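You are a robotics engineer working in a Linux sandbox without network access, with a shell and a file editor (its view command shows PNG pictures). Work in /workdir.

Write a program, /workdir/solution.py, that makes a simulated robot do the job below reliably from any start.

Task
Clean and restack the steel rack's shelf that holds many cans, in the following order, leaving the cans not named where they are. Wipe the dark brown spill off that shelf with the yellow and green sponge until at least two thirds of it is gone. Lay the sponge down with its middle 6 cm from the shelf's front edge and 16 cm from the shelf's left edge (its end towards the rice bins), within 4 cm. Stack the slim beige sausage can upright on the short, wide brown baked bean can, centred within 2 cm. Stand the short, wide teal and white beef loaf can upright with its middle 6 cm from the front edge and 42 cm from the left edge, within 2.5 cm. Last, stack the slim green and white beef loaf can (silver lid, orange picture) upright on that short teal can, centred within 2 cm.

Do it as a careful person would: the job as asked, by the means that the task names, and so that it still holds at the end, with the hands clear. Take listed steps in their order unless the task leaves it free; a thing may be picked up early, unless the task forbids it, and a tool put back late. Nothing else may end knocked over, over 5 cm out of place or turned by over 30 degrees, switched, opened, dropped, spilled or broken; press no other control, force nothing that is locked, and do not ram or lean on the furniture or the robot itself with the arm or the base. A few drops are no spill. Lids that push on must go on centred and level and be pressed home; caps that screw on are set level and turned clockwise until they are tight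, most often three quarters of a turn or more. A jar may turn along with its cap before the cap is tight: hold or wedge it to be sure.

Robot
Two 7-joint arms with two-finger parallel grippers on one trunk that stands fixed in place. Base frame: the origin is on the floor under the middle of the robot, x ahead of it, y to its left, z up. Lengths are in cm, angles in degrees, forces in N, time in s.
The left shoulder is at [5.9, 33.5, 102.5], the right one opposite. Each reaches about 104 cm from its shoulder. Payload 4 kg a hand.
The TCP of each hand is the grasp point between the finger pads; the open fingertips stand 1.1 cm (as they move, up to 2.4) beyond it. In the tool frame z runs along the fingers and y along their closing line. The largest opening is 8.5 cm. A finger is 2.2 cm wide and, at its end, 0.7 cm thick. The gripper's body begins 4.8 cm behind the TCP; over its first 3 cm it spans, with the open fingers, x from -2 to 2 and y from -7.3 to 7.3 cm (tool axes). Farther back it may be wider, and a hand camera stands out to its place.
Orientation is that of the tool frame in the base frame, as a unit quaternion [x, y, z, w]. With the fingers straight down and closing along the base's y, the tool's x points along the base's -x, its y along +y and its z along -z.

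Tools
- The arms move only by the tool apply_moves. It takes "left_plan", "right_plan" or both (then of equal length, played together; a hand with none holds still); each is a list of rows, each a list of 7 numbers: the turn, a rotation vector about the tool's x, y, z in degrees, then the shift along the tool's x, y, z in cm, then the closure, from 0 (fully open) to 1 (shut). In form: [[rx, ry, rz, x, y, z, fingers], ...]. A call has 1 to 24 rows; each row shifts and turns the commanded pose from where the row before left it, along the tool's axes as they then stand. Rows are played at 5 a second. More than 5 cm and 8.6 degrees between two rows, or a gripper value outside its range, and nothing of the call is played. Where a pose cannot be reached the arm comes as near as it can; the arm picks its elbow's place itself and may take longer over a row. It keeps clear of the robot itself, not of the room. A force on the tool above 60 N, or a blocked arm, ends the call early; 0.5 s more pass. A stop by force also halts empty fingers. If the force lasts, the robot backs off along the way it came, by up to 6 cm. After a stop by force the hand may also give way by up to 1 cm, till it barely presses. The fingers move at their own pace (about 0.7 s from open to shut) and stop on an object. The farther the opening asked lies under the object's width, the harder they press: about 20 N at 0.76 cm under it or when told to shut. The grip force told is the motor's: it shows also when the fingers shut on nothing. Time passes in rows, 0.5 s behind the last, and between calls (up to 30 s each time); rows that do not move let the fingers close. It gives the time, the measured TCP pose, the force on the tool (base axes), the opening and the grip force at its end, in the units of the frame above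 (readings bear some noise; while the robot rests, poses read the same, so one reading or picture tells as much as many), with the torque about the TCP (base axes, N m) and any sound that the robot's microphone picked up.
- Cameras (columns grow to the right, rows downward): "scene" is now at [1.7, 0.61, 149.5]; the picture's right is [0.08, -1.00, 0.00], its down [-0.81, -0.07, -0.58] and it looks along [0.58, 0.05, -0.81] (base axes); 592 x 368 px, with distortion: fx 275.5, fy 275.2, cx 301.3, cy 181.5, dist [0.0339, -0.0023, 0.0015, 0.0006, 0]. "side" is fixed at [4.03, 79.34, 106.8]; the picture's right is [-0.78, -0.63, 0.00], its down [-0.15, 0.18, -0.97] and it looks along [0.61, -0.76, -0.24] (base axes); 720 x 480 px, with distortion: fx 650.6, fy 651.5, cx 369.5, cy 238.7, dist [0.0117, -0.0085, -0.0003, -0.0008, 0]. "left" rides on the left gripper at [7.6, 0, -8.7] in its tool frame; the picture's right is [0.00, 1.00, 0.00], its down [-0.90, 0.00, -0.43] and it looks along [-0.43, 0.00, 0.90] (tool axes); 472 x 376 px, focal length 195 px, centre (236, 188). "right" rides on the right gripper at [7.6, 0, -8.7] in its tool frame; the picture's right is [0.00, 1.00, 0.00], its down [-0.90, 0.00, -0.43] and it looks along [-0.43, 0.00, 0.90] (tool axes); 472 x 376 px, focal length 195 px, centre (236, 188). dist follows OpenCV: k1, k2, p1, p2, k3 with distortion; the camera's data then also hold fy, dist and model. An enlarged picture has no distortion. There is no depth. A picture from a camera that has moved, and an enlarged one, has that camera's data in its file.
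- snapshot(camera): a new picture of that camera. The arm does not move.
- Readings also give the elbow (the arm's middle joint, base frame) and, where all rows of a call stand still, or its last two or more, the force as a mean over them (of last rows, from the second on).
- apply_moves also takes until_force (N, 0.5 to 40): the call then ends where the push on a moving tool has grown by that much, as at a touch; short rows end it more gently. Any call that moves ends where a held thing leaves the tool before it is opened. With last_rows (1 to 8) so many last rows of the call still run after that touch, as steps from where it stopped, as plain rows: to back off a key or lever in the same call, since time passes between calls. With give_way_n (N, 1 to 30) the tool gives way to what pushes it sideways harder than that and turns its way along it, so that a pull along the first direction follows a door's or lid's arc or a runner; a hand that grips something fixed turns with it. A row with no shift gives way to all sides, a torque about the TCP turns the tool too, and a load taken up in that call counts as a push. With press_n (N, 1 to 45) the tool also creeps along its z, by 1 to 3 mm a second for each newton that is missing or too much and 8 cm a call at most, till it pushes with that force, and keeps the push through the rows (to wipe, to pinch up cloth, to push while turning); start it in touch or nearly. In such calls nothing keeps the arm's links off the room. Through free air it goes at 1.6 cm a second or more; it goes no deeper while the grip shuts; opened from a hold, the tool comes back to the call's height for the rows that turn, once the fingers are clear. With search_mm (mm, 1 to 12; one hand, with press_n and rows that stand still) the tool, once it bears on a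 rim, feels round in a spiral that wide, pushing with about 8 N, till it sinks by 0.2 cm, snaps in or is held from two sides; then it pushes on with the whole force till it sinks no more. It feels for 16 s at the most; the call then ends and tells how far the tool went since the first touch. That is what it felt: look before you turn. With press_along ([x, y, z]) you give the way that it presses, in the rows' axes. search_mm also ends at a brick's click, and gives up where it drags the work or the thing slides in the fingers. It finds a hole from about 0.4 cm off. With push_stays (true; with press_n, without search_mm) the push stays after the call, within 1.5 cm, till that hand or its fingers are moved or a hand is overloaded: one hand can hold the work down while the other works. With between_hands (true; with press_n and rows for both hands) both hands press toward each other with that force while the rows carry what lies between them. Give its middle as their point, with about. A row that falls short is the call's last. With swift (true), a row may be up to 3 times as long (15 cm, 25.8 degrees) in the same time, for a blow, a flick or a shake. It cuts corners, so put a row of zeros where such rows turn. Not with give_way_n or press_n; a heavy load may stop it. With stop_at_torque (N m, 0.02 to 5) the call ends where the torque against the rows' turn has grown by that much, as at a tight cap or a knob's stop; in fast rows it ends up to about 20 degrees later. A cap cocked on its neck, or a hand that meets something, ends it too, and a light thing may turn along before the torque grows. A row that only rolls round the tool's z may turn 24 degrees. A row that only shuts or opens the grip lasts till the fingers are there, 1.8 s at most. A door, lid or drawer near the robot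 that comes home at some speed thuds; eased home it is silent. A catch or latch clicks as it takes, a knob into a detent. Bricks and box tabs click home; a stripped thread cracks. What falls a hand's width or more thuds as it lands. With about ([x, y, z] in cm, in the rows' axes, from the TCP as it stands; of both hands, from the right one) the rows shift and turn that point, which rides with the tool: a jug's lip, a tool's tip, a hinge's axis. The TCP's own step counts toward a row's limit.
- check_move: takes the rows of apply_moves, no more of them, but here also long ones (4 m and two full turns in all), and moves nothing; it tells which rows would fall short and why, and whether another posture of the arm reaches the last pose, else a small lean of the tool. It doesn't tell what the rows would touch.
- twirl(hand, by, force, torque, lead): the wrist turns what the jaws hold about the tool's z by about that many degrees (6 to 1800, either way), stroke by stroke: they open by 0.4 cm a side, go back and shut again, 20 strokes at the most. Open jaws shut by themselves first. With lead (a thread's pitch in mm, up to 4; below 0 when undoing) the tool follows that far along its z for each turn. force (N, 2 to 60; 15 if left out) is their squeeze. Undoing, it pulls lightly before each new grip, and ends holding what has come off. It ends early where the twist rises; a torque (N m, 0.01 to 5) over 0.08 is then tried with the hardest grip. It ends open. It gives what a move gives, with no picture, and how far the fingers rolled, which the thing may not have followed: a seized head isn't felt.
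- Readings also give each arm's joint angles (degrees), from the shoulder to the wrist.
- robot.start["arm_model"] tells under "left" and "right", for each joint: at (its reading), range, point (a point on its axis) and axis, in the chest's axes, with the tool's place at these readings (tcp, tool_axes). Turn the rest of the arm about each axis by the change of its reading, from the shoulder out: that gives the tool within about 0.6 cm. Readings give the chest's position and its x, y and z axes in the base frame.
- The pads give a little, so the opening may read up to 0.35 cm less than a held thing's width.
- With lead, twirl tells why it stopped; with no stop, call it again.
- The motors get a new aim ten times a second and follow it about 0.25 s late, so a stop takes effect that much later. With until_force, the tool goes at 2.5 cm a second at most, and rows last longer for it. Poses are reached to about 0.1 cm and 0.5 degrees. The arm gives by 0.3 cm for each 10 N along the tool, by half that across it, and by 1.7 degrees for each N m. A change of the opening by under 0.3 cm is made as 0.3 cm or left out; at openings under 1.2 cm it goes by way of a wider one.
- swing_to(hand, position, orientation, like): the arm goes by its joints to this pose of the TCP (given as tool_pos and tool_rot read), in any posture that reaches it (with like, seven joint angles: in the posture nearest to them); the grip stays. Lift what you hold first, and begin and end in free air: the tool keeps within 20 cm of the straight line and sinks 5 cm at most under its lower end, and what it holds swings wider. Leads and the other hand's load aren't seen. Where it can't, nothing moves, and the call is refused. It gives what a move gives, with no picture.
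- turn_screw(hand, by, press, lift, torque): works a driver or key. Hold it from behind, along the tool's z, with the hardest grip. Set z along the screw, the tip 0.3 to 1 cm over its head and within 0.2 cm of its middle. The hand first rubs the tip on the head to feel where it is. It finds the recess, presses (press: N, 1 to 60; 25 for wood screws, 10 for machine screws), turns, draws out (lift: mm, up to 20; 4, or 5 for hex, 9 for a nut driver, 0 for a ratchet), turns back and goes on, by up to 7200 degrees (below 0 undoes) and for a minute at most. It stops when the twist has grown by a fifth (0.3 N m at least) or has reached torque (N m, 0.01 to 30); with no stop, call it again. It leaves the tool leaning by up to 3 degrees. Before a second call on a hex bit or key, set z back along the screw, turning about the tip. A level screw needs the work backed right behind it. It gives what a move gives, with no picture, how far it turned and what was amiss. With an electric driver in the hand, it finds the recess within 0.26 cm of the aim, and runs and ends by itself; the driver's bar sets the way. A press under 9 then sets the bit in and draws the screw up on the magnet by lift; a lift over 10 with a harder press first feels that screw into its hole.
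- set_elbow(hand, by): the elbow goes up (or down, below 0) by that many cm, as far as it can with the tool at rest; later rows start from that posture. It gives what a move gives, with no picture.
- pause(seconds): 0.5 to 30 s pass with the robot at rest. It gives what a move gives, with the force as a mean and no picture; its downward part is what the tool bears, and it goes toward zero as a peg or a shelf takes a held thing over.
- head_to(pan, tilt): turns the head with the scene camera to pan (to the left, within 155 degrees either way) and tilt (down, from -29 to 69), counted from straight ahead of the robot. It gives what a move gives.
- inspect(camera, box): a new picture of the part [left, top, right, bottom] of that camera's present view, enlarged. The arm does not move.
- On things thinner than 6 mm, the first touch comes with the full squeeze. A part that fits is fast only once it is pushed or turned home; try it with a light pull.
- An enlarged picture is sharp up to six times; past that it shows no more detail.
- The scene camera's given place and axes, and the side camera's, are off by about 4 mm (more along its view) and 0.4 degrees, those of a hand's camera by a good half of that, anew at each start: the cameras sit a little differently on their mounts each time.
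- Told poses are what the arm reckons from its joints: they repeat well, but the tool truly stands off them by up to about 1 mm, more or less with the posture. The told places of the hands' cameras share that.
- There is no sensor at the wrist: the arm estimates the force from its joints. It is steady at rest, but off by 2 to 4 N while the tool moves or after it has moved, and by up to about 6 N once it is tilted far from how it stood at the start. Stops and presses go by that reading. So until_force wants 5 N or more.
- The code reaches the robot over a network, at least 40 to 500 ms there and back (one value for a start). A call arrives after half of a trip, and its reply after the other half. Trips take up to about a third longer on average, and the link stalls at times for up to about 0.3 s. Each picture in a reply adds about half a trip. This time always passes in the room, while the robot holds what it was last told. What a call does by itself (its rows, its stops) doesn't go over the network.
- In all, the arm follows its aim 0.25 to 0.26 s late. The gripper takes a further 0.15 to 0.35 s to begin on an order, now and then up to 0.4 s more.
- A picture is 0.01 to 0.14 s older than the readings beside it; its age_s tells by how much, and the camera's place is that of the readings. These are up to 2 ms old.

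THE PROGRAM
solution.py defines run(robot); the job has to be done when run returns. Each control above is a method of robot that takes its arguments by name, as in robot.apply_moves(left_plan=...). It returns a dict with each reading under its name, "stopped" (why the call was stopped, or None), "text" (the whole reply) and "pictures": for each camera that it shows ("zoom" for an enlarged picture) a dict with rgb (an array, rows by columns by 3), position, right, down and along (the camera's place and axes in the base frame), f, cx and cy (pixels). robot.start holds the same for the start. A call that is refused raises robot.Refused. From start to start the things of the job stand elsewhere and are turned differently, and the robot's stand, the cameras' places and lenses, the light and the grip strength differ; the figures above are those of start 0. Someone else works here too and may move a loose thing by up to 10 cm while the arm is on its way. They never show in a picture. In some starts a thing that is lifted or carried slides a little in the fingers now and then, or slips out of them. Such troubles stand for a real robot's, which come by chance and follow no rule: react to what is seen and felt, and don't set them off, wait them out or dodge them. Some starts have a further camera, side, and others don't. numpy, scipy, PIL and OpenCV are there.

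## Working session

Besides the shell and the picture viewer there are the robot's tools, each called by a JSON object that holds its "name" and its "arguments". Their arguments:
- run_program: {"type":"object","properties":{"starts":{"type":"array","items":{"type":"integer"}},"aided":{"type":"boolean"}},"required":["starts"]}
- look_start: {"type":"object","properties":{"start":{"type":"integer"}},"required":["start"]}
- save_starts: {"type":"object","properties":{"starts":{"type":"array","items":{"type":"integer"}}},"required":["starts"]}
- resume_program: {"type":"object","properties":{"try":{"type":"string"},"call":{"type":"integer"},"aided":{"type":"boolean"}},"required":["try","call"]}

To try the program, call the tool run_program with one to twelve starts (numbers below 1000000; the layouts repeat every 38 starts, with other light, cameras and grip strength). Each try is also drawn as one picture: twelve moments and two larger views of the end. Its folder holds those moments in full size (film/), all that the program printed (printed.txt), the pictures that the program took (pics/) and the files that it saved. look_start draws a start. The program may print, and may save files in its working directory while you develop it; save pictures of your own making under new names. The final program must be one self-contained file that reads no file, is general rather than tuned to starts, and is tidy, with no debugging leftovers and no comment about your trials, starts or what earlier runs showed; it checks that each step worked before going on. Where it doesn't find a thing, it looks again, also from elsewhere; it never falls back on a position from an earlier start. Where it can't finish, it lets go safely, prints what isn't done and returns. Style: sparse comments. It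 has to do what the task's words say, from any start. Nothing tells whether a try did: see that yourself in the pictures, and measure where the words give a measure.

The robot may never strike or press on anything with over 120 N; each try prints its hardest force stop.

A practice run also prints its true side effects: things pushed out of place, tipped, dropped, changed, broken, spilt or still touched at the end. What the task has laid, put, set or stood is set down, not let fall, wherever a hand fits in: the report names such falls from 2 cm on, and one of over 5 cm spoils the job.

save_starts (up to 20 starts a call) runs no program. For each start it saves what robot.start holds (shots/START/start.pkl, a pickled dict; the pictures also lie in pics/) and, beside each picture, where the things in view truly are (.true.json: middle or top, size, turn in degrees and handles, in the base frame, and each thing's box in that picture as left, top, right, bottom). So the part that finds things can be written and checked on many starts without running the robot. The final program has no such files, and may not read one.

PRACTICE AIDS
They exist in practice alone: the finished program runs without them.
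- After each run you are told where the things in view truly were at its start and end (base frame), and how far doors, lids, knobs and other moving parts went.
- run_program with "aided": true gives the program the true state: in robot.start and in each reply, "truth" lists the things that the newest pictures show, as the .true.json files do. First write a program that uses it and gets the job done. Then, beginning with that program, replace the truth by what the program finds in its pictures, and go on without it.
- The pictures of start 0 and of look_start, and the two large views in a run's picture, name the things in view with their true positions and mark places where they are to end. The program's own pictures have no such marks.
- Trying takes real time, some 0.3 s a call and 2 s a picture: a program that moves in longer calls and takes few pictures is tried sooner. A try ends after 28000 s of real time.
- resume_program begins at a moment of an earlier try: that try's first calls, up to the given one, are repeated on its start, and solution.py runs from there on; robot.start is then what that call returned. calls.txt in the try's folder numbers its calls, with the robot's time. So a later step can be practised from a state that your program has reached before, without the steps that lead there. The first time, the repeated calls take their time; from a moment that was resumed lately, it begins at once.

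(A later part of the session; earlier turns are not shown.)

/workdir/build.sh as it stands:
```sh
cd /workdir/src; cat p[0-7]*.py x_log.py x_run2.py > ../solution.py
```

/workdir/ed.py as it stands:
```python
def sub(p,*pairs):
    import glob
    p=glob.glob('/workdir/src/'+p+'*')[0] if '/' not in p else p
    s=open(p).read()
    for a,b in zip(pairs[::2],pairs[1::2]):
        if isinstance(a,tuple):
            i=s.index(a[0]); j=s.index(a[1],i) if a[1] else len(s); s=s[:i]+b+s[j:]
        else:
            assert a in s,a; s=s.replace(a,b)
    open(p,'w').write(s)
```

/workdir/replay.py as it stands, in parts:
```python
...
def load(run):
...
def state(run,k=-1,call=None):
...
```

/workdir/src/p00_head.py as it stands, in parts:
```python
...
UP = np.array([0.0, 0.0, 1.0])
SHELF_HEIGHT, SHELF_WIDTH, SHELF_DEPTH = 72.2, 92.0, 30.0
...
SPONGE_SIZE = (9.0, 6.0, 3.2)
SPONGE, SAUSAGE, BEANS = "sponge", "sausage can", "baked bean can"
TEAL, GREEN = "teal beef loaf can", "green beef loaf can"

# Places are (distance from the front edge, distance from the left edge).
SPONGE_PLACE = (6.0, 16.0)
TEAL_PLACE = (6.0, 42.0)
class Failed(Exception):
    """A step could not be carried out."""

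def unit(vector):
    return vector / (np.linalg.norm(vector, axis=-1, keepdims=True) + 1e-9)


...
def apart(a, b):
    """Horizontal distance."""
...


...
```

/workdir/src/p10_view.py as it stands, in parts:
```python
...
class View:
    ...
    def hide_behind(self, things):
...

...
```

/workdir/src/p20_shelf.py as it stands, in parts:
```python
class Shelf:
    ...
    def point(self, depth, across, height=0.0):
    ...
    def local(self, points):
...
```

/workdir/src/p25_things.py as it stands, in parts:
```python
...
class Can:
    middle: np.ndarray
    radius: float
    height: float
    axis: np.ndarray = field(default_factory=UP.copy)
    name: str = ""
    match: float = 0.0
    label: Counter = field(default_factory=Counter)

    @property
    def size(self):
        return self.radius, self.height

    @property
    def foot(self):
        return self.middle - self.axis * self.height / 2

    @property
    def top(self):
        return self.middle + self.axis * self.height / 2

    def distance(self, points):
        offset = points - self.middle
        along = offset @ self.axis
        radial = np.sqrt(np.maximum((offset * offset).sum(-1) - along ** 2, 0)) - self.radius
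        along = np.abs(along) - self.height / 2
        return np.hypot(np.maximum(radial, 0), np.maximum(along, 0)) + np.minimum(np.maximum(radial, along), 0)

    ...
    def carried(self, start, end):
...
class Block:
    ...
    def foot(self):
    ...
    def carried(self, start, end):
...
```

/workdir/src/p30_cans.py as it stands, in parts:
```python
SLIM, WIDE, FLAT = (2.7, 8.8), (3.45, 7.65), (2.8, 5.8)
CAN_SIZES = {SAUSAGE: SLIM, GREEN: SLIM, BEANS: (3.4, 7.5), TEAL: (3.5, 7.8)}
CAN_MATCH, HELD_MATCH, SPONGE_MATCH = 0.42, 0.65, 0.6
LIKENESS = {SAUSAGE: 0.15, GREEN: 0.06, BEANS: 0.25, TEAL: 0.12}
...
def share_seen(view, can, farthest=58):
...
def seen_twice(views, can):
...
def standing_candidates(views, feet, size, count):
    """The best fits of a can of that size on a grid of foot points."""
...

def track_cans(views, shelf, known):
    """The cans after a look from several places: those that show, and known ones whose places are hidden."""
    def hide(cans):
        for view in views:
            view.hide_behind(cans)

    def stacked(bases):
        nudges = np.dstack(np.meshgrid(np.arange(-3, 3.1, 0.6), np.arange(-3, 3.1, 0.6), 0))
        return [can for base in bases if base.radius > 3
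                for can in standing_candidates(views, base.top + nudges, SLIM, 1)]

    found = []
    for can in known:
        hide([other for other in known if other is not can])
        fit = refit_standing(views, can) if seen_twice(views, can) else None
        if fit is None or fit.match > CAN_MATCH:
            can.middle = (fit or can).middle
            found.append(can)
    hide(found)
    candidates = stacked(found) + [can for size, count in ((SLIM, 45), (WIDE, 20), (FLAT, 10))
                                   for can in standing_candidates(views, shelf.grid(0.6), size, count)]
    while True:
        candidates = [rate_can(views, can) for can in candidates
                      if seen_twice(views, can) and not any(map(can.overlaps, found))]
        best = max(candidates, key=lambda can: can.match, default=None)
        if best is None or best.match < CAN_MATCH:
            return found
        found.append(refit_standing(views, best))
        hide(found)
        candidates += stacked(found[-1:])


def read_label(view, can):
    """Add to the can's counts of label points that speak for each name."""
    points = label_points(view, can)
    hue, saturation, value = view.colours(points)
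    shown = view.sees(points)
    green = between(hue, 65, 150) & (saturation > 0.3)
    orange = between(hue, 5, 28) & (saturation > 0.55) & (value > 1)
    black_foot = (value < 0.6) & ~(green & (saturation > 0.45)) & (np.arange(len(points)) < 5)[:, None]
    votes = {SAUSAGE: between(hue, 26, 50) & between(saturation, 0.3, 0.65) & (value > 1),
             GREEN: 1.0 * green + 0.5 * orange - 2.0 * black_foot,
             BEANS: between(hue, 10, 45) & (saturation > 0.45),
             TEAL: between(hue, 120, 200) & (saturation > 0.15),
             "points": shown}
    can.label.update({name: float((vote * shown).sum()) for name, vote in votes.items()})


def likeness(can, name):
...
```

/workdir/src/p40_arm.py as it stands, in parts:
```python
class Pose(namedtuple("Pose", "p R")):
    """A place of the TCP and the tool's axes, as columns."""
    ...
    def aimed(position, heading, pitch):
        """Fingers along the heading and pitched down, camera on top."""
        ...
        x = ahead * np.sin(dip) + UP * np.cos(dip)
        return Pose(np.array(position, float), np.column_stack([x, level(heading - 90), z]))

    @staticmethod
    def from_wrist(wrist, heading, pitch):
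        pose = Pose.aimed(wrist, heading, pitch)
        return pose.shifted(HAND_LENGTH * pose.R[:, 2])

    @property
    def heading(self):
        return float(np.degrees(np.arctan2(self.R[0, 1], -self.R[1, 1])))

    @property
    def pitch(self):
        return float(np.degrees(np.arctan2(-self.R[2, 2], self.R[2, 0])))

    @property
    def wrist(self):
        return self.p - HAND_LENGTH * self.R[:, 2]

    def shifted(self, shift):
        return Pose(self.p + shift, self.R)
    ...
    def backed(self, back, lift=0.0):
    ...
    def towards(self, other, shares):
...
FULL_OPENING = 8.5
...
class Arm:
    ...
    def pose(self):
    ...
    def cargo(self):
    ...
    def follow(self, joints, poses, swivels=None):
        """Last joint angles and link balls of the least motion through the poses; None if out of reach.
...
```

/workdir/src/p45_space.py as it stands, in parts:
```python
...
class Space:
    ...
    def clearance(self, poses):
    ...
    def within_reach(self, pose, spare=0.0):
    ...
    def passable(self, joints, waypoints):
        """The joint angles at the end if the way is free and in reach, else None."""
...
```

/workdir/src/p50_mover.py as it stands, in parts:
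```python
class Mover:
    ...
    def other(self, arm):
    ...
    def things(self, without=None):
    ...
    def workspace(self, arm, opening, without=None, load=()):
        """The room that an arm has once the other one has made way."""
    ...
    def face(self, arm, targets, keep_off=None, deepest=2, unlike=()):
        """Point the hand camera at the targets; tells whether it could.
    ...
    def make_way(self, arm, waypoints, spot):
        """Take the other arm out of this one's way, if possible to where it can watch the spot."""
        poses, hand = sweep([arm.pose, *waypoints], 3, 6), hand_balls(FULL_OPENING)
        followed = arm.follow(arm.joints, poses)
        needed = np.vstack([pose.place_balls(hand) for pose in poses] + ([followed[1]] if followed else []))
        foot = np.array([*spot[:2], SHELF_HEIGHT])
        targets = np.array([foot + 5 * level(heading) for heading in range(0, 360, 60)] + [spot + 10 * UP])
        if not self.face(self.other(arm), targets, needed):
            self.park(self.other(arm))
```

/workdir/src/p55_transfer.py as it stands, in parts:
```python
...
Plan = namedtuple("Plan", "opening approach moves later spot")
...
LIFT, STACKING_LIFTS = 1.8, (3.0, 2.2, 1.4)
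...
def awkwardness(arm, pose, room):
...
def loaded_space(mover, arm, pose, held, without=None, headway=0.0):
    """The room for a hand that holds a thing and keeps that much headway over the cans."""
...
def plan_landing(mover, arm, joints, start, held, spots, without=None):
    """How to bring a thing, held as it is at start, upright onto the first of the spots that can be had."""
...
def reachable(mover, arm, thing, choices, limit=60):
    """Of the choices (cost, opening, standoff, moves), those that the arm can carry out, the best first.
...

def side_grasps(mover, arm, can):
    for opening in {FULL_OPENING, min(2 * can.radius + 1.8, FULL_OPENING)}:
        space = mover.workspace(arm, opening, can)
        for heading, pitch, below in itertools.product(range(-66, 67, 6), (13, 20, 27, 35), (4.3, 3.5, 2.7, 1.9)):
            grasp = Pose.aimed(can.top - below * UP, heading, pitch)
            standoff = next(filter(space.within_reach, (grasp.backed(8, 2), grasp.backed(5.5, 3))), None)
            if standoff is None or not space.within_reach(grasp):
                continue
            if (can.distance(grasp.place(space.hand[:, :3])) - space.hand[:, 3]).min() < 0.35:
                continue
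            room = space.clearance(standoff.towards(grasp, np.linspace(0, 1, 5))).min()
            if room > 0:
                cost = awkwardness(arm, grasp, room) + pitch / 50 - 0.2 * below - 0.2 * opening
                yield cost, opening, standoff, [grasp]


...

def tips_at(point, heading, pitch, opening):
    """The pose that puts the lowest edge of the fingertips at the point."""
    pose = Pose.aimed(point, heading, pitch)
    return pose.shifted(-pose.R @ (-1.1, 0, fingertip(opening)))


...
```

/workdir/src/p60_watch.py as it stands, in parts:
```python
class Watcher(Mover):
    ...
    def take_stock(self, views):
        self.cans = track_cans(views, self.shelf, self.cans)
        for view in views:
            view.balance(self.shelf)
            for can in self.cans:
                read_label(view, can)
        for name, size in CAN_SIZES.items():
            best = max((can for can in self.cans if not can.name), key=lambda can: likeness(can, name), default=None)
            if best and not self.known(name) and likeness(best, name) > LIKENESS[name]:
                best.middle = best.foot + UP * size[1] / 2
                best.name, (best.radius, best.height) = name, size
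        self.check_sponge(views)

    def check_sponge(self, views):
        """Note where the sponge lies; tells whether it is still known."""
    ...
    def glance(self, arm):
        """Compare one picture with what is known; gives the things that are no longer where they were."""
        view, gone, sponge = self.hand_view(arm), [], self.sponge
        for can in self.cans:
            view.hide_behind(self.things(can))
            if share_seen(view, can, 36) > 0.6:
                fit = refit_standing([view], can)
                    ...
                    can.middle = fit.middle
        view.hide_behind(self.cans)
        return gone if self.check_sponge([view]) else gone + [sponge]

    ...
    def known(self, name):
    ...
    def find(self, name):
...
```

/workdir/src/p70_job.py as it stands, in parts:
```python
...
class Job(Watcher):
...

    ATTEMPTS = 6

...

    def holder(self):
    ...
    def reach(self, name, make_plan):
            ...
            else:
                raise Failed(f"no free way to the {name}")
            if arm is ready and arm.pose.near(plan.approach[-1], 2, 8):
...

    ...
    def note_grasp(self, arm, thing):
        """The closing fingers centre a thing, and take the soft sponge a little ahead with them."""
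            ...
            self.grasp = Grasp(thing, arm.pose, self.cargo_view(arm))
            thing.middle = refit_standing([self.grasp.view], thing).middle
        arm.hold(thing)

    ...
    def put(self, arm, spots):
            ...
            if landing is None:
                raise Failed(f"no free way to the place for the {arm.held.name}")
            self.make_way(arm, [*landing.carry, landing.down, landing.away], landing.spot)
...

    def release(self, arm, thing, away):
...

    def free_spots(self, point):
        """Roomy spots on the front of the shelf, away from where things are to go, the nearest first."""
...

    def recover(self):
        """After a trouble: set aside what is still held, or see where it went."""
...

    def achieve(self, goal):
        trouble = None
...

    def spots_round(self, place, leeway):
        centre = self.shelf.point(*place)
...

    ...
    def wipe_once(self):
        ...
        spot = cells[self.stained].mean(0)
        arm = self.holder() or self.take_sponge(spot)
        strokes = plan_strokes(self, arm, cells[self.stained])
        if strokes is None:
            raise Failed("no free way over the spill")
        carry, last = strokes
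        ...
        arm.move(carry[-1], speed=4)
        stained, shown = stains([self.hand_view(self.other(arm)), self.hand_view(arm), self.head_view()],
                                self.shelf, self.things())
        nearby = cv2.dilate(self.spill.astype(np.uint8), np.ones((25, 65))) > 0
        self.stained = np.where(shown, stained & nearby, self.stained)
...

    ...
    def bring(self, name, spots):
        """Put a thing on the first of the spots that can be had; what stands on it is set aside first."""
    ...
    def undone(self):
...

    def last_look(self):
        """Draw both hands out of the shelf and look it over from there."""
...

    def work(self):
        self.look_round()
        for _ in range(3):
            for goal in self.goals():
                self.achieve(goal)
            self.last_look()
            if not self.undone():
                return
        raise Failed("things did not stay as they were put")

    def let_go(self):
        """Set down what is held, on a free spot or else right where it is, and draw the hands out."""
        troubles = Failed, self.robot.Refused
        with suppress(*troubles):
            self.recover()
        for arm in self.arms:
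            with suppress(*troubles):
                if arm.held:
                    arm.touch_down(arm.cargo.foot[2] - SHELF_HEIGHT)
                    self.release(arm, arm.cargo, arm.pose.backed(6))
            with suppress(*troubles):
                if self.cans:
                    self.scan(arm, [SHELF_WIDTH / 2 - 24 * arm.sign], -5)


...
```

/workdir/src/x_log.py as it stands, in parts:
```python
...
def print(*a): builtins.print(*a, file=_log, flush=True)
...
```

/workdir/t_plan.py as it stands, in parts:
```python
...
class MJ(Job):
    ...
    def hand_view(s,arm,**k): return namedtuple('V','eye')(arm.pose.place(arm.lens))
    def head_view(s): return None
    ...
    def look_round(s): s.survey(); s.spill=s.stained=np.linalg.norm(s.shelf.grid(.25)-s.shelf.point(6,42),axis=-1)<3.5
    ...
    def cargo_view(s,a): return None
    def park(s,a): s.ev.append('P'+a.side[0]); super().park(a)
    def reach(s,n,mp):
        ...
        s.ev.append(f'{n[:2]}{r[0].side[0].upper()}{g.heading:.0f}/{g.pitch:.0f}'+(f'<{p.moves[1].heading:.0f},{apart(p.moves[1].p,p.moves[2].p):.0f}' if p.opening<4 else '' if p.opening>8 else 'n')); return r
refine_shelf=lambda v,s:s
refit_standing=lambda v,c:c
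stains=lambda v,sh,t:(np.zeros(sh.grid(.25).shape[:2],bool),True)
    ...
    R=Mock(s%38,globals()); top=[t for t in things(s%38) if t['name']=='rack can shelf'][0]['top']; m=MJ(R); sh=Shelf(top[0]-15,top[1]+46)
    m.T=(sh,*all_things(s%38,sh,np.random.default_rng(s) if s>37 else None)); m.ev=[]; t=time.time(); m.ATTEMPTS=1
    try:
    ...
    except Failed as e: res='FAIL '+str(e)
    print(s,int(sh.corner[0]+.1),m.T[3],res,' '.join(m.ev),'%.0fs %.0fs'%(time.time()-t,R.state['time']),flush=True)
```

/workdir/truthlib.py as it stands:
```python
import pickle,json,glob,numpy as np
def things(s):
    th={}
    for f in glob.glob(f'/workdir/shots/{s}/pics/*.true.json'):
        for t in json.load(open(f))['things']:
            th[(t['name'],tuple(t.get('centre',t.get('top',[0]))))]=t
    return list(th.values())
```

```bash
cd /workdir && python - <<'E'
from ed import sub
sub('p25','''    label: Counter = field(default_factory=Counter)
''','''    label: Counter = field(default_factory=Counter)
    seen_from: float = 99.0

    def note(self, middle, views):
        """Take a new measurement unless one from closer by still holds."""
        distance = min(np.linalg.norm(view.eye - middle) for view in views)
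        if distance < 1.25 * self.seen_from or apart(middle, self.middle) > 0.2 + distance / 40:
            self.middle, self.seen_from = middle, distance
''','''    def distance(self, points):
        offset = points - self.middle''','''    @property
    def stacked(self):
        return self.foot[2] > SHELF_HEIGHT + 3

    def distance(self, points):
        offset = points - self.middle''')
sub('p30',('    def stacked(bases):','    found = []\n'),'','''        candidates += stacked(found[-1:])
''','','''stacked(found) + [can for size, count in ((SLIM, 45), (WIDE, 20), (FLAT, 10))
                                   for''','''[can for size, count in ((SLIM, 45), (WIDE, 20), (FLAT, 10))
                  for''',('        fit = refit_standing(views, can) if seen','    hide(found)\n'),'''        if not seen_twice(views, can) or confirm(views, can):
            found.append(can)
''','''def track_cans(''','''def confirm(views, can, least=CAN_MATCH):
    """Tell whether a can is where it is thought to be, and note its place.

    A stacked can shares edges with the lid under it, so its label has to show as well."""
    fit = refit_standing(views, can)
    if can.stacked:
        for view in views:
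            read_label(view, fit)
    if fit.match < least or (fit.label["points"] > 100 and likeness(fit, can.name) < 0.04):
        return False
    can.note(fit.middle, views)
    return True


def track_cans(''','''def read_label(''','''def find_stacked(views, name, bases):
    """The named can on top of one of the bases, or None."""
    nudges = np.dstack(np.meshgrid(np.arange(-3, 3.1, 0.6), np.arange(-3, 3.1, 0.6), 0))
    for base in bases:
        for can in standing_candidates(views, base.top + nudges, CAN_SIZES[name], 1):
            for view in views:
                read_label(view, can)
            if seen_twice(views, can) and can.match > CAN_MATCH and likeness(can, name) > LIKENESS[name] + 0.04:
                return replace(can, name=name)
    return None


def read_label(''')
sub('p60','''        self.check_sponge(views)

''','''        for name, base in STACKS.items():
            if self.known(base) and not self.known(name):
                self.cans += filter(None, [find_stacked(views, name, self.known(base))])
        self.check_sponge(views)

''',('            if share_seen(view, can, 36) > 0.6:','        view.hide_behind(self.cans)'),'''            if share_seen(view, can, 36) > 0.6 and not confirm([view], can, CAN_MATCH * (1 if can.name else 0.7)):
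                gone.append(can)
''')
sub('p30',('def find_stacked','def read_label'),'''def find_stacked(views, name, base):
    """The named can on top of the base, or None."""
    nudges = np.dstack(np.meshgrid(np.arange(-3, 3.1, 0.6), np.arange(-3, 3.1, 0.6), 0))
    for can in standing_candidates(views, base.top + nudges, CAN_SIZES[name], 1):
        for view in views:
            read_label(view, can)
        if seen_twice(views, can) and can.match > CAN_MATCH and likeness(can, name) > LIKENESS[name] + 0.04:
            return replace(can, name=name)
    return None


''','''        found.append(refit_standing(views, best))
''','''        best.note(refit_standing(views, best).middle, views)
        found.append(best)
''')
sub('p00','''
# Places are''','''STACKS = {SAUSAGE: BEANS, GREEN: TEAL}

# Places are''','''def unit(''','''class Blocked(Failed):
    """There is no room at a place."""

    def __init__(self, words, place):
        super().__init__(words)
        self.place = place


def unit(''')
sub('p55',('def side_grasps','def tips_at'),'''def side_grasps(mover, arm, can, tight):
    """Ways to take a can between level pads; the tight ones leave little play, or use only the fingertips."""
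    plays, shorts, pitches = ((1.0,), (0, 0.9), (13, 20, 27, 35, 45)) if tight else ((1.8, 3.1), (0,), (13, 20, 27, 35))
    headings = range(-72, 73, 4) if tight else range(-66, 67, 6)
    for opening in {min(2 * can.radius + play, FULL_OPENING) for play in plays}:
        space = mover.workspace(arm, opening, can)
        for heading, pitch, below, short in itertools.product(headings, pitches, (4.3, 3.5, 2.7, 1.9), shorts):
            grasp = Pose.aimed(can.top - below * UP, heading, pitch).backed(short)
            if (not space.within_reach(grasp) or space.clearance([grasp])[0] < 0
                    or (can.distance(grasp.place(space.hand[:, :3])) - space.hand[:, 3]).min() < 0.35):
                continue
            for standoff in filter(space.within_reach, (grasp.backed(8, 2), grasp.backed(5.5, 3), grasp.backed(3, 5))):
                room = space.clearance(standoff.towards(grasp, np.linspace(0, 1, 5))).min()
                if room > 0:
                    cost = awkwardness(arm, grasp, room) + pitch / 50 - 0.2 * below - 0.2 * opening + short / 2
                    yield cost, opening, standoff, [grasp]
                    break


def plan_can(mover, arm, can, spots):
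    for tight in (False, True):
        tried = Counter()
        for opening, approach, moves, joints in reachable(mover, arm, can, side_grasps(mover, arm, can, tight)):
            lifted = moves[-1].shifted(LIFT * UP)
            kind = round(lifted.pitch), round(lifted.p[2], 1)
            tried[kind] += 1
            if tried[kind] <= 2 and len(tried) <= 4:
                landing = plan_landing(mover, arm, joints, lifted, can.carried(moves[-1], lifted), spots, can)
                if landing:
                    return Plan(opening, approach, moves, [*landing.carry, landing.down, landing.away], landing.spot)
    return None


''')
sub('p70',('    def achieve(self','    def spots_round'),'''    def make_room(self, place):
        """Set aside the can next to a blocked place, of those that the task moves anyway."""
        cans = [can for can in self.cans if can.name in (SAUSAGE, TEAL, GREEN) and not can.stacked]
        for can in sorted(cans, key=lambda can: apart(can.middle, place)):
            if apart(can.middle, place) < 13:
                with suppress(Blocked):
                    self.bring(can.name, lambda: self.free_spots(can.foot, place))
                    return

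''',('    def work(self):','    def let_go'),'''    def work(self):
        """Attend to the first goal that is not met, until a last look shows that all are."""
        self.look_round()
        attempts, trouble = Counter(), None
        while max(attempts.values(), default=0) < self.ATTEMPTS:
            attempts[len(self.undone())] += 1
            try:
                if trouble:
                    self.recover()
                if isinstance(trouble, Blocked):
                    self.make_room(trouble.place)
                trouble = None
                if self.undone():
                    self.undone()[0].attempt()
                if not self.undone():
                    self.last_look()
                if not self.undone():
                    return
            except (Failed, self.robot.Refused) as failure:
                trouble = failure
        raise Failed(trouble or "it did not come out right")

''','''        arm = self.holder()
        if arm is None:
            thing = self.find(name)
''','''        if self.holder() and self.holder().held.name != name:
            self.recover()
        arm, thing = self.holder(), self.known(name)
        if not arm and not thing:
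            self.find(name)
            return
        if not arm:
''','raise Failed(f"no free way to the {name}")','raise Blocked(f"no free way to take the {name}", thing.middle)',
'raise Failed(f"no free way to the place for the {arm.held.name}")','raise Blocked(f"no free way to the place for the {arm.held.name}", spots()[0])',
'raise Failed("no free way over the spill")','raise Blocked("no free way over the spill", spot)',
('    def free_spots','    def recover'),'''    def free_spots(self, point, *avoid):
        """Roomy spots on the front of the shelf, away from where things are to go, the nearest first."""
        spots = self.shelf.point(*np.meshgrid(np.arange(6, 19, 3), np.arange(12, 84, 3))).reshape(-1, 3)
        room = np.min([thing.distance(spots + 2 * UP) for thing in self.things() if apart(thing.middle, point) > 1]
                      + [np.linalg.norm((spots - place)[:, :2], axis=1) - 5
                         for place in (self.shelf.point(*TEAL_PLACE), *avoid)], 0)
        return list(spots[np.argsort(np.linalg.norm(spots - point, axis=1) - 6 * np.minimum(room, 7))[:8]])

''','''        stained, shown = stains([self.hand_view(self.other(arm)), self.hand_view(arm), self.head_view()],
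                                self.shelf, self.things())
''','''        shadow = Block(arm.cargo.middle, arm.cargo.yaw, np.add(SPONGE_SIZE, (3, 3, 6)))
        stained, shown = stains([self.hand_view(self.other(arm)), self.hand_view(arm), self.head_view()],
                                self.shelf, [shadow, *self.things()])
''','ATTEMPTS = 6','ATTEMPTS = 8','''            thing.middle = refit_standing([self.grasp.view], thing).middle
''','''            confirm([self.grasp.view], thing)
''')
sub('x_run2',('    def achieve(s','    def last_look'),'''    def bring(s, name, spots):
        print('STEP', name); super().bring(name, spots)
    def make_room(s, place):
        print('STEP ROOM'); super().make_room(place)
''')
sub('./t_plan.py','refit_standing=lambda v,c:c','confirm=lambda v,c:True','m.ATTEMPTS=1','m.ATTEMPTS=3','''    def park(''','''    def make_room(s,p): s.ev.append('ROOM'); super().make_room(p)
    def park(''',"'%.0fs %.0fs'%(time.time()-t,R.state['time']),flush=True)","'%.0fs %.0fs'%(time.time()-t,R.state['time']),flush=True)\n")
E
(timeout 560 python t_plan.py 42 60 69 50 > v/p1.txt 2>&1 & timeout 560 python t_plan.py 101 108 112 0 > v/p2.txt 2>&1; wait); cat v/p1.txt v/p2.txt
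```

```text
42 65 sausa[18. 65.] ok Pr v6 spL52/32 saR8/13n teR0/20 grL-12/13 v4 15s 148s
60 60 sausa[15. 68.] ok Pr v6 spL43/50<-12,0 spL3/45 saR-32/13n teR0/20 grL-12/13 v4 20s 160s
69 50 sausa[18. 69.] ok Pr v6 spL-28/35<42,0 spL0/45 ROOM Pl teR6/20 saR8/13n teR-24/20 grL-12/13 v3 31s 200s
50 50 green[ 8. 33.] FAIL it did not come out right Pr v6 spL31/50<-24,0 spL-19/45 ROOM grL0/13 spL34/38 Pr spL-40/38 19s 160s
101 65 baked[17. 63.] ok Pr v6 spL64/35<-6,3 spL-3/45 Pl saR-16/13n teR0/20 grL-24/13 v4 19s 167s
108 65 sausa[17. 65.] ok Pr v6 spL69/32 saR20/13n teR0/20 grL-12/13 v4 14s 145s
112 65 sausa[15. 68.] ok Pr v6 spL64/32 saR0/13n teR0/20 grL-12/13 v4 14s 148s
0 60  ok Pr v6 spL55/42<0,0 spL10/45 Pl saR-24/13 teR0/20 grL-12/13 v4 23s 174s
```

```bash
cd /workdir && python - <<'E'
from ed import sub
sub('p70','''for place in (self.shelf.point(*TEAL_PLACE), *avoid)], 0)''','''for place in (self.shelf.point(*TEAL_PLACE), self.shelf.point(*SPONGE_PLACE), *avoid)], 0)''')
sub('./t_plan.py','''    def park(''','''    def release(s,a,t,w): s.ev.append('>%.0f,%.0f'%tuple(s.shelf.local(t.middle)[:2])); super().release(a,t,w)
    def park(''','''refine_shelf=''','''Failed.__init__=lambda s,t:(Exception.__init__(s,t),m.ev.append('!'+str(t).replace('no free way','')[:28]))[0]
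refine_shelf=''','m.ATTEMPTS=3','m.ATTEMPTS=4')
E
python t_plan.py 50
nohup python t_plan.py $(seq 120 2 260) > v/p1.txt 2>&1 &
nohup python t_plan.py $(seq 121 2 260) > v/p2.txt 2>&1 &
sleep 540; cat v/p1.txt v/p2.txt | wc -l; cat v/p1.txt v/p2.txt | grep '!\|FAIL\|Error'
```

```text
50 50 green[ 8. 33.] ok Pr v6 spL31/50<-24,0 spL-19/45 ! over the spill >15,24 ROOM grL6/13 >12,33 spL-11/32 Pr ! for the right arm >6,54 spR-16/45 >6,16 Pl saR-24/13 >16,60 teR0/20 >6,42 grL-36/20 >6,42 v4 42s 259s
Still running in the background as job /tmp/bash_jobs.1000/d88a3bc84f4a (pid 4238).
```

```bash
cd /workdir && sleep 500; cat v/p1.txt v/p2.txt | wc -l; cat v/p1.txt v/p2.txt | grep '!\|FAIL\|Error'
```

```text
119
180 65 baked[ 9. 61.] ok Pr v6 spL69/32 >6,16 ! to take the sausage can ROOM Pl saR-36/35 >6,81 saR-24/13 >9,61 teR0/20 >6,42 grL-12/13 >6,42 v4 21s 172s
214 65 sausa[17. 68.] ok Pr v6 spL-4/35<66,6 spL30/45 >6,16 ! to take the sausage can ROOM ! to take the sausage can Pl teR12/20 >15,81 ! to take the sausage can ROOM saR36/35n >6,72 saR12/13 >16,60 teR-18/20 >6,42 grL-12/13 >6,42 v4 26s 203s
201 50 baked[ 9. 61.] ok Pr v6 spL59/38 >6,16 ! to take the sausage can ROOM Pl saR-36/35 >6,81 saR-24/13 >9,61 teR0/20 >6,42 grL-12/13 >6,42 v4 27s 207s
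```

```bash
cd /workdir && pkill -f t_plan.py; cat v/p1.txt v/p2.txt | grep -c ' ok '; cat v/p1.txt v/p2.txt | grep 'FAIL\|Error'; python - <<'E'
from ed import sub
sub('p50','''        if not self.face(self.other(arm), targets, needed):
            self.park(self.other(arm))
''','''        own_half = self.shelf.point(10, SHELF_WIDTH / 2 + arm.sign * np.array([20, 30]))
        if not any(self.face(self.other(arm), points, needed) for points in (targets, own_half)):
            self.park(self.other(arm))
''')
E
python t_plan.py 50 3; sh build.sh
```

```text
119
50 50 green[ 8. 33.] ok Pr v6 spL31/50<-24,0 spL-19/45 ! over the spill >15,24 ROOM grL6/13 >12,33 spL-11/32 >6,16 saR-24/13 >16,60 teR0/20 >6,42 grL-42/20 >6,42 v4 25s 230s
3 60  ok Pr v6 spL58/35<18,0 spL37/45 >6,16 saR-30/13 >17,57 teR0/20 >6,42 grL-18/13 >6,42 v4 14s 158s
```

{"name": "run_program", "arguments": {"starts": [18,31,36,11,1,4,6,8], "aided": true}}

```text
start 18: the program ran to its end; ended at 230 s after 134 calls; force stops 0; side effects: none; picture: runs/012_start18/film.png
truly, at the start (base frame, cm): sponge middle [78.3, 25.1, 73.8]; rack can shelf top [80.0, -1.0, 72.2], turned -90.0 degrees; sausage can middle [76.3, -24.8, 76.6], turned -54.0 degrees; baked bean can middle [81.0, -15.2, 75.9], turned -60.0 degrees; family size beef loaf can middle [79.6, -31.7, 76.1], turned -116.0 degrees; small beef loaf can middle [82.0, 14.5, 76.6], turned -82.0 degrees; green pea can middle [82.4, 3.6, 76.6], turned -61.0 degrees; tomato mackerel can middle [86.6, -4.2, 110.8], turned -85.0 degrees; tomato sardine can middle [81.8, 38.5, 76.6], turned 21.0 degrees
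truly, at the end (base frame, cm): sponge middle [70.4, 29.1, 73.8]; rack can shelf top [80.0, -1.0, 72.2], turned -90.0 degrees; sausage can middle [81.3, -15.2, 84.1], turned -27.0 degrees; baked bean can middle [81.0, -15.2, 75.9], turned -60.0 degrees; family size beef loaf can middle [71.0, 2.9, 76.1], turned -97.0 degrees; small beef loaf can middle [70.9, 3.0, 84.4], turned -72.0 degrees; tomato sardine can middle [81.8, 38.5, 76.6], turned 21.0 degrees; green pea can middle [82.4, 3.6, 76.6], turned -61.0 degrees; brine sardine can middle [88.0, 25.9, 76.6], turned -41.0 degrees; soy sauce sardine can middle [88.5, 10.0, 76.6], turned -53.0 degrees; chilli sardine can middle [88.4, 34.1, 76.6], turned -83.0 degrees; brine sardine can middle [89.2, -1.0, 76.6], turned -49.0 degrees; vermicelli pack middle [67.8, 38.5, 50.1], turned 0.0 degrees; mixed pea can middle [88.7, -28.2, 76.6], turned -68.0 degrees; soy sauce pouch middle [68.0, -18.2, 47.7], turned -90.0 degrees; cane vinegar pouch middle [67.8, -8.6, 47.5], turned -90.0 degrees
truly, parts that move: scoop well glass lid turns from 0 (shut) to 122 (open) degrees: -0 at the start, -0 to -0 on the way, -0 at the end; red rice glass lid turns from 0 (shut) to 122 (open) degrees: -0 at the start, -0 to -0 on the way, -0 at the end

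start 31: the program ran to its end; ended at 256 s after 135 calls; force stops 0; side effects: none; picture: runs/012_start31/film.png
truly, at the start (base frame, cm): sponge middle [63.3, 31.2, 73.8]; rack can shelf top [65.1, 4.0, 72.2], turned -90.0 degrees; sausage can middle [61.3, -19.8, 76.6], turned -54.0 degrees; baked bean can middle [64.4, -10.1, 75.9], turned -95.0 degrees; family size beef loaf can middle [64.6, -26.7, 76.1], turned -116.0 degrees; small beef loaf can middle [67.0, 19.5, 76.6], turned -82.0 degrees; tomato mackerel can middle [71.6, 0.8, 110.8], turned -85.0 degrees; radio volume knob middle [62.1, 17.8, 143.8], turned to 0.0 degrees (shut 0.0, open 270.0); radio tuning knob middle [62.1, 13.1, 143.8], turned to 0.0 degrees (shut 0.0, open 270.0); instant noodle cup middle [67.0, -10.0, 142.3], turned -98.0 degrees; instant noodle cup middle [67.0, -20.5, 142.3], turned -88.0 degrees; green pea can middle [67.4, 8.6, 76.6], turned -61.0 degrees; instant noodle cup middle [67.0, -31.0, 142.3], turned -78.0 degrees; radio middle [67.2, 23.0, 147.8], turned -90.0 degrees
truly, at the end (base frame, cm): sponge middle [55.4, 33.6, 73.8]; rack can shelf top [65.1, 4.0, 72.2], turned -90.0 degrees; sausage can middle [64.4, -10.1, 84.1], turned -29.0 degrees; baked bean can middle [64.4, -10.1, 75.9], turned -95.0 degrees; family size beef loaf can middle [56.0, 7.7, 76.1], turned -100.0 degrees; small beef loaf can middle [56.0, 7.9, 84.4], turned -70.0 degrees; green pea can middle [67.4, 8.6, 76.6], turned -61.0 degrees; mixed pea can middle [73.7, -23.2, 76.6], turned -68.0 degrees; tuna can middle [74.3, -36.7, 75.1], turned -121.0 degrees; soy sauce sardine can middle [73.5, 15.0, 76.6], turned -53.0 degrees; brine sardine can middle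 [73.0, 30.9, 76.6], turned -41.0 degrees; brine sardine can middle [74.2, 4.0, 76.6], turned -49.0 degrees; tomato sardine can middle [66.8, 43.5, 76.6], turned 21.0 degrees; chilli sardine can middle [73.4, 39.1, 76.6], turned -83.0 degrees; stick broom middle [68.4, -47.3, 49.5], turned -99.0 degrees; ketchup pouch middle [56.6, -22.5, 46.8], turned -85.0 degrees
truly, parts that move: radio volume knob turns from 0 (shut) to 270 (open) degrees: 0 at the start, 0 to 0 on the way, 0 at the end; radio tuning knob turns from 0 (shut) to 270 (open) degrees: 0 at the start, 0 to 0 on the way, 0 at the end; red rice glass lid turns from 0 (shut) to 122 (open) degrees: -0 at the start, -0 to -0 on the way, -0 at the end

start 36: the program ran to its end; ended at 211 s after 127 calls; force stops 0; side effects: none; picture: runs/012_start36/film.png
truly, at the start (base frame, cm): sponge middle [69.9, 31.2, 73.8]; rack can shelf top [80.0, -1.0, 72.2], turned -90.0 degrees; sausage can middle [76.3, -24.8, 76.6], turned -54.0 degrees; baked bean can middle [79.4, -14.2, 75.9], turned 132.0 degrees; family size beef loaf can middle [79.6, -31.7, 76.1], turned -116.0 degrees; small beef loaf can middle [82.0, 14.5, 76.6], turned -82.0 degrees; scoop well glass lid middle [18.9, 66.3, 80.0], turned to -0.0 degrees (shut 0.0, open 122.0); red rice glass lid middle [59.0, 66.4, 80.0], turned to -0.0 degrees (shut 0.0, open 122.0)
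truly, at the end (base frame, cm): sponge middle [70.2, 28.9, 73.8]; rack can shelf top [80.0, -1.0, 72.2], turned -90.0 degrees; sausage can middle [79.2, -14.3, 84.1], turned -33.0 degrees; baked bean can middle [79.4, -14.2, 75.9], turned 132.0 degrees; family size beef loaf can middle [71.1, 2.9, 76.1], turned -100.0 degrees; small beef loaf can middle [71.1, 2.8, 84.4], turned -82.0 degrees; tomato sardine can middle [81.8, 38.5, 76.6], turned 21.0 degrees; green pea can middle [82.4, 3.6, 76.6], turned -61.0 degrees; brine sardine can middle [88.0, 25.9, 76.6], turned -41.0 degrees; mixed pea can middle [88.7, -28.2, 76.6], turned -68.0 degrees; soy sauce sardine can middle [88.5, 10.0, 76.6], turned -53.0 degrees; chilli sardine can middle [88.4, 34.1, 76.6], turned -83.0 degrees; tuna can middle [89.3, -41.7, 75.1], turned -121.0 degrees; brine sardine can middle [89.2, -1.0, 76.6], turned -49.0 degrees; vermicelli pack middle [67.8, 38.5, 50.1], turned 0.0 degrees; ketchup pouch middle [71.6, -27.5, 46.8], turned -85.0 degrees
truly, parts that move: scoop well glass lid turns from 0 (shut) to 122 (open) degrees: -0 at the start, -0 to -0 on the way, -0 at the end; red rice glass lid turns from 0 (shut) to 122 (open) degrees: -0 at the start, -0 to -0 on the way, -0 at the end

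start 11: the program ran to its end; ended at 234 s after 134 calls; force stops 0; side effects: none; picture: runs/012_start11/film.png
truly, at the start (base frame, cm): sponge middle [56.2, 36.1, 73.8]; rack can shelf top [65.1, 4.0, 72.2], turned -90.0 degrees; sausage can middle [61.3, -19.8, 76.6], turned -54.0 degrees; baked bean can middle [65.9, -11.1, 75.9], turned -91.0 degrees; family size beef loaf can middle [64.6, -26.7, 76.1], turned -116.0 degrees; small beef loaf can middle [67.0, 19.5, 76.6], turned -82.0 degrees; tomato mackerel can middle [71.6, 0.8, 110.8], turned -85.0 degrees; radio volume knob middle [62.1, 17.8, 143.8], turned to 0.0 degrees (shut 0.0, open 270.0); radio tuning knob middle [62.1, 13.1, 143.8], turned to 0.0 degrees (shut 0.0, open 270.0); instant noodle cup middle [67.0, -20.5, 142.3], turned -88.0 degrees; instant noodle cup middle [67.0, -10.0, 142.3], turned -98.0 degrees; green pea can middle [67.4, 8.6, 76.6], turned -61.0 degrees; instant noodle cup middle [67.0, -31.0, 142.3], turned -78.0 degrees; soy sauce sardine can middle [73.5, 15.0, 76.6], turned -53.0 degrees
truly, at the end (base frame, cm): sponge middle [55.3, 33.7, 73.8]; rack can shelf top [65.1, 4.0, 72.2], turned -90.0 degrees; sausage can middle [66.0, -11.3, 84.1], turned -55.0 degrees; baked bean can middle [65.9, -11.1, 75.9], turned -91.0 degrees; family size beef loaf can middle [56.0, 8.1, 76.1], turned -90.0 degrees; small beef loaf can middle [55.7, 8.1, 84.4], turned -66.0 degrees; green pea can middle [67.4, 8.6, 76.6], turned -61.0 degrees; mixed pea can middle [73.7, -23.2, 76.6], turned -68.0 degrees; tuna can middle [74.3, -36.7, 75.1], turned -121.0 degrees; soy sauce sardine can middle [73.5, 15.0, 76.6], turned -53.0 degrees; brine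 sardine can middle [73.0, 30.9, 76.6], turned -41.0 degrees; brine sardine can middle [74.2, 4.0, 76.6], turned -49.0 degrees; tomato sardine can middle [66.8, 43.5, 76.6], turned 21.0 degrees; chilli sardine can middle [73.4, 39.1, 76.6], turned -83.0 degrees; stick broom middle [68.4, -47.3, 49.5], turned -99.0 degrees; ketchup pouch middle [56.6, -22.5, 46.8], turned -85.0 degrees
truly, parts that move: radio volume knob turns from 0 (shut) to 270 (open) degrees: 0 at the start, 0 to 0 on the way, 0 at the end; radio tuning knob turns from 0 (shut) to 270 (open) degrees: 0 at the start, 0 to 0 on the way, 0 at the end; red rice glass lid turns from 0 (shut) to 122 (open) degrees: -0 at the start, -0 to -0 on the way, -0 at the end

start 1: the program ran to its end; ended at 211 s after 129 calls; force stops 0; side effects: none; picture: runs/012_start1/film.png
truly, at the start (base frame, cm): sponge middle [77.2, 24.1, 73.8]; rack can shelf top [80.0, -1.0, 72.2], turned -90.0 degrees; sausage can middle [76.3, -24.8, 76.6], turned -54.0 degrees; baked bean can middle [81.3, -12.7, 75.9], turned -175.0 degrees; family size beef loaf can middle [79.6, -31.7, 76.1], turned -116.0 degrees; small beef loaf can middle [82.0, 14.5, 76.6], turned -82.0 degrees
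truly, at the end (base frame, cm): sponge middle [70.5, 28.9, 73.8]; rack can shelf top [80.0, -1.0, 72.2], turned -90.0 degrees; sausage can middle [81.2, -12.7, 84.1], turned -18.0 degrees; baked bean can middle [81.3, -12.7, 75.9], turned -175.0 degrees; family size beef loaf can middle [71.2, 3.0, 76.1], turned -100.0 degrees; small beef loaf can middle [70.9, 2.8, 84.4], turned -81.0 degrees; tomato sardine can middle [81.8, 38.5, 76.6], turned 21.0 degrees; green pea can middle [82.4, 3.6, 76.6], turned -61.0 degrees; brine sardine can middle [88.0, 25.9, 76.6], turned -41.0 degrees; mixed pea can middle [88.7, -28.2, 76.6], turned -68.0 degrees; soy sauce sardine can middle [88.5, 10.0, 76.6], turned -53.0 degrees; chilli sardine can middle [88.4, 34.1, 76.6], turned -83.0 degrees; tuna can middle [89.3, -41.7, 75.1], turned -121.0 degrees; brine sardine can middle [89.2, -1.0, 76.6], turned -49.0 degrees; vermicelli pack middle [67.8, 38.5, 50.1], turned 0.0 degrees; soy sauce pouch middle [68.0, -18.2, 47.7], turned -90.0 degrees
truly, parts that move: scoop well glass lid turns from 0 (shut) to 122 (open) degrees: -0 at the start, -0 to -0 on the way, -0 at the end; red rice glass lid turns from 0 (shut) to 122 (open) degrees: -0 at the start, -0 to -0 on the way, -0 at the end

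start 4: the program ran to its end; ended at 203 s after 46 calls; force stops 0; side effects: sponge was laid on the spill, not wiped over it; picture: runs/012_start4/film.png
truly, at the start (base frame, cm): sponge middle [75.6, 36.8, 73.8]; rack can shelf top [80.1, 9.1, 72.2], turned -90.0 degrees; sausage can middle [76.3, -14.8, 76.6], turned -54.0 degrees; baked bean can middle [81.0, -0.8, 75.9], turned -177.0 degrees; family size beef loaf can middle [79.6, -21.7, 76.1], turned -116.0 degrees; small beef loaf can middle [82.0, 24.5, 76.6], turned -82.0 degrees
truly, at the end (base frame, cm): sponge middle [75.6, 36.8, 73.8]; rack can shelf top [80.1, 9.1, 72.2], turned -90.0 degrees; sausage can middle [76.3, -14.8, 76.6], turned -54.0 degrees; baked bean can middle [81.0, -0.8, 75.9], turned -177.0 degrees; family size beef loaf can middle [79.6, -21.7, 76.1], turned -116.0 degrees; small beef loaf can middle [82.0, 24.5, 76.6], turned -82.0 degrees; brine sardine can middle [88.0, 35.9, 76.6], turned -41.0 degrees; tomato sardine can middle [81.8, 48.6, 76.6], turned 21.0 degrees; soy sauce sardine can middle [88.5, 20.1, 76.6], turned -53.0 degrees; chilli sardine can middle [88.4, 44.1, 76.6], turned -83.0 degrees; green pea can middle [82.4, 13.7, 76.6], turned -61.0 degrees; brine sardine can middle [89.2, 9.0, 76.6], turned -49.0 degrees; mixed pea can middle [88.7, -18.2, 76.6], turned -68.0 degrees; vermicelli pack middle [67.8, 48.5, 50.1], turned 0.0 degrees; cooking oil bag middle [72.9, 24.8, 41.8], turned -91.0 degrees; cooking oil bag middle [66.7, 25.3, 41.8], turned -90.0 degrees
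truly, parts that move: red rice glass lid turns from 0 (shut) to 122 (open) degrees: -0 at the start, -0 to -0 on the way, -0 at the end
Stopped: no free way to the place for the sponge. Not done: wipe the spill; put the sponge in its place; stack the sausage can on the baked bean can; put the teal beef loaf can in its place; stack the green beef loaf can on the teal beef loaf can.

start 6: the program ran to its end; ended at 231 s after 141 calls; force stops 0; side effects: none; picture: runs/012_start6/film.png
truly, at the start (base frame, cm): sponge middle [69.0, 25.6, 73.8]; rack can shelf top [75.0, -1.0, 72.2], turned -90.0 degrees; sausage can middle [71.3, -24.8, 76.6], turned -54.0 degrees; baked bean can middle [77.1, -15.2, 75.9], turned 173.0 degrees; family size beef loaf can middle [74.6, -31.7, 76.1], turned -116.0 degrees; small beef loaf can middle [77.0, 14.5, 76.6], turned -82.0 degrees; tomato mackerel can middle [81.6, -4.2, 110.8], turned -85.0 degrees
truly, at the end (base frame, cm): sponge middle [65.1, 28.9, 73.8]; rack can shelf top [75.0, -1.0, 72.2], turned -90.0 degrees; sausage can middle [77.3, -15.1, 84.1], turned -43.0 degrees; baked bean can middle [77.1, -15.2, 75.9], turned 173.0 degrees; family size beef loaf can middle [66.1, 2.7, 76.1], turned -101.0 degrees; small beef loaf can middle [65.9, 2.9, 84.4], turned -81.0 degrees; green pea can middle [77.4, 3.6, 76.6], turned -61.0 degrees; tomato sardine can middle [76.8, 38.5, 76.6], turned 21.0 degrees; brine sardine can middle [83.0, 25.9, 76.6], turned -41.0 degrees; soy sauce sardine can middle [83.5, 10.0, 76.6], turned -53.0 degrees; mixed pea can middle [83.7, -28.2, 76.6], turned -68.0 degrees; soy sauce pouch middle [63.0, -18.2, 47.7], turned -90.0 degrees; cane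 vinegar pouch middle [62.8, -8.6, 47.5], turned -90.0 degrees; brine sardine can middle [84.2, -1.0, 76.6], turned -49.0 degrees; chilli sardine can middle [83.4, 34.1, 76.6], turned -83.0 degrees; vermicelli pack middle [62.8, 38.5, 50.1], turned 0.0 degrees
truly, parts that move: red rice glass lid turns from 0 (shut) to 122 (open) degrees: -0 at the start, -0 to -0 on the way, -0 at the end; scoop well glass lid turns from 0 (shut) to 122 (open) degrees: -0 at the start, -0 to -0 on the way, -0 at the end

start 8: the program ran to its end; ended at 253 s after 145 calls; force stops 0; side effects: none; picture: runs/012_start8/film.png
truly, at the start (base frame, cm): sponge middle [73.6, 33.2, 73.8]; rack can shelf top [85.1, 4.0, 72.2], turned -90.0 degrees; sausage can middle [81.3, -19.8, 76.6], turned -54.0 degrees; baked bean can middle [86.6, -9.1, 75.9], turned -91.0 degrees; family size beef loaf can middle [84.6, -26.7, 76.1], turned -116.0 degrees; small beef loaf can middle [87.0, 19.5, 76.6], turned -82.0 degrees; scoop well glass lid middle [23.9, 71.3, 80.0], turned to -0.0 degrees (shut 0.0, open 122.0); red rice glass lid middle [64.0, 71.4, 80.0], turned to -0.0 degrees (shut 0.0, open 122.0); empty sticky rice well lid middle [23.9, 102.4, 89.9], turned to -0.0 degrees (shut 0.0, open 80.0)
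truly, at the end (base frame, cm): sponge middle [75.2, 34.0, 73.8]; rack can shelf top [85.1, 4.0, 72.2], turned -90.0 degrees; sausage can middle [86.5, -9.1, 84.1], turned -48.0 degrees; baked bean can middle [86.6, -9.1, 75.9], turned -91.0 degrees; family size beef loaf can middle [75.9, 7.8, 76.1], turned -100.0 degrees; small beef loaf can middle [75.9, 8.0, 84.4], turned -82.0 degrees; tomato sardine can middle [86.8, 43.5, 76.6], turned 21.0 degrees; green pea can middle [87.4, 8.6, 76.6], turned -61.0 degrees; brine sardine can middle [93.0, 30.9, 76.6], turned -41.0 degrees; mixed pea can middle [93.7, -23.2, 76.6], turned -68.0 degrees; tuna can middle [94.3, -36.7, 75.1], turned -121.0 degrees; soy sauce sardine can middle [93.5, 15.0, 76.6], turned -53.0 degrees; chilli sardine can middle [93.4, 39.1, 76.6], turned -83.0 degrees; stick broom middle [88.4, -47.3, 49.5], turned -99.0 degrees; brine sardine can middle [94.2, 4.0, 76.6], turned -49.0 degrees; vermicelli pack middle [72.8, 43.5, 50.1], turned 0.0 degrees
truly, parts that move: scoop well glass lid turns from 0 (shut) to 122 (open) degrees: -0 at the start, -0 to -0 on the way, -0 at the end; red rice glass lid turns from 0 (shut) to 122 (open) degrees: -0 at the start, -0 to -0 on the way, -0 at the end; empty sticky rice well lid turns from 0 (shut) to 80 (open) degrees: -0 at the start, -0 to -0 on the way, -0 at the end
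```

```bash
cd /workdir && python ev.py runs/012* | cut -c1-300; grep "^  #\(2[5-9]\|3[0-6]\) " runs/012_start4/log.txt | cut -c1-150; python - <<'E'
from t_true import *
rec,calls=load('runs/012_start4'); k=min(i for i,x in enumerate(rec) if 'take' in x['tag'])
m,x=state('runs/012_start4',k,31); a=m.left; m.note_grasp(a,m.sponge); a.reply=dict(a.reply,**calls[31][2]); h=a.cargo
print(m.shelf.local(h.middle),h.yaw,m.shelf.local(a.pose.p),a.pose.heading,a.pose.pitch)
sp=loaded_space(m,a,a.pose,h); print(sp.clearance([a.pose]),sp.passable(a.joints,[a.pose,a.pose.shifted(.2*UP)]))
f=a.follow(a.joints,[a.pose]); print(f and (sp.room(f[1][:,:3],f[1][:,3]),m.shelf.local(f[1][:,:3])))
E
```

```text
012_start1 F65 S6:12 b.64/0.14 g.28/-0.00 s.50/0.01 t.46/0.00 W1/34 |sp |sa |te |gr |LL S4:12
012_start11 F50 S6:12 b.71/0.16 g.21/-0.00 s.41/0.01 t.36/0.00 #33 v8 GONE 'sausage can', [11.3, 69.7, 4.4] S3:12 W33/33 W1/33 |sp |sa |te |gr |LL S3:12
012_start18 F65 S6:12 b.59/0.13 g.30/-0.00 s.39/0.01 t.49/0.00 W1/33 |sp |sa |te |gr |LL S4:12
012_start31 F50 S6:12 b.63/0.15 g.22/-0.00 s.29/0.01 t.18/0.00 W1/32 |sp |sa |te |gr |LL S3:12
012_start36 F65 S6:12 b.62/0.14 g.27/-0.00 s.39/0.01 t.39/0.00 W1/33 |sp |sa |te |gr |LL S4:12
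012_start4 F65 S6:12 b.57/0.12 g.28/-0.00 s.40/0.01 t.37/0.00 #33!no free way over the spill #33!no free way to the place for the sponge #33!no free way to the place for the sponge #33!no free way to the place for the sponge #33!no free way to the place for the sponge #33!no free way to the place fo
012_start6 F60 S6:12 b.72/0.20 g.25/-0.00 s.45/0.05 t.18/0.00 W1/33 |sp |sa #63 v16 GONE 'sausage can', [11.3, 69.6, 4.4] S3:12 |te |gr |LL S4:12
012_start8 F70 S6:12 b.60/0.12 g.26/-0.00 s.41/0.01 t.42/0.00 W2/33 |sp |sa #69H0.46[ 0.5  0.  -1.4]e[-2.4  2.3  4.7] #72 STOP #72! 3 (right hand): the held thing left the tool; t S3:12 |sa |te |gr |LL S4:12
  #25 67s(2) apply r 4 [62.9  3.1 82.2] 48 26 q [9, 58, -19, 112, 24, -46, 11] F [-0.4, 0.1, 0.3] 8.5 0.0  
  #26 68s(2) set_e r 0 [63.   3.1 82.1] 48 26 q [20, 55, -3, 112, 29, -52, -4] F [-0.5, 0.3, -0.6] 8.5 0.1  
  #27 71s(3) apply l 7 [71.8 31.5 80. ] 52 32 q [60, 90, 81, 87, -46, 33, -53] F [-1.2, -0.5, 0.8] 8.5 0.1  
  #28 76s(5) set_e l 0 [71.7 31.5 80. ] 52 32 q [37, 63, 22, 86, 65, 42, -135] F [0.2, 0.2, 0.8] 8.5 0.1  
  #30 79s(5) apply l 7 [75.3 36.3 74.9] 51 32 q [31, 70, 23, 81, 71, 36, -138] F [0.5, -0.2, 1.1] 8.5 0.0  
  #32 82s(7) apply l 2 [75.4 36.3 75.2] 51 32 q [31, 70, 23, 81, 70, 36, -137] F [-1.5, -0.4, 4.4] 4.56 7.8  
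  #33 83s(6) apply l 2 [75.2 36.3 76.7] 51 32 q [31, 68, 23, 82, 70, 37, -136] F [0.2, -0.3, 1.7] 4.52 6.1  
[11.21 17.8   1.84] 51.00444290406798 [10.36 18.86  2.96] 50.914525138357725 31.98988072230649
[-2.78] [  30.63   69.46   23.07   80.88   70.28   36.56 -136.71]
(np.float64(4.209441272737404), array([[ -6.06,  39.29,  19.36],
       [ -8.71,  39.65,  22.97],
       [-11.36,  40.02,  26.58],
       [-14.01,  40.38,  30.19],
       [-16.66,  40.75,  33.8 ],
       [-19.31,  41.11,  37.42],
       [-21.96,  41.47,  41.03],
       [-24.6 ,  41.84,  44.64],
       [-29.48,  38.98,  42.58],
       [-34.35,  36.12,  40.53],
       [-39.23,  33.26,  38.48]]))
```

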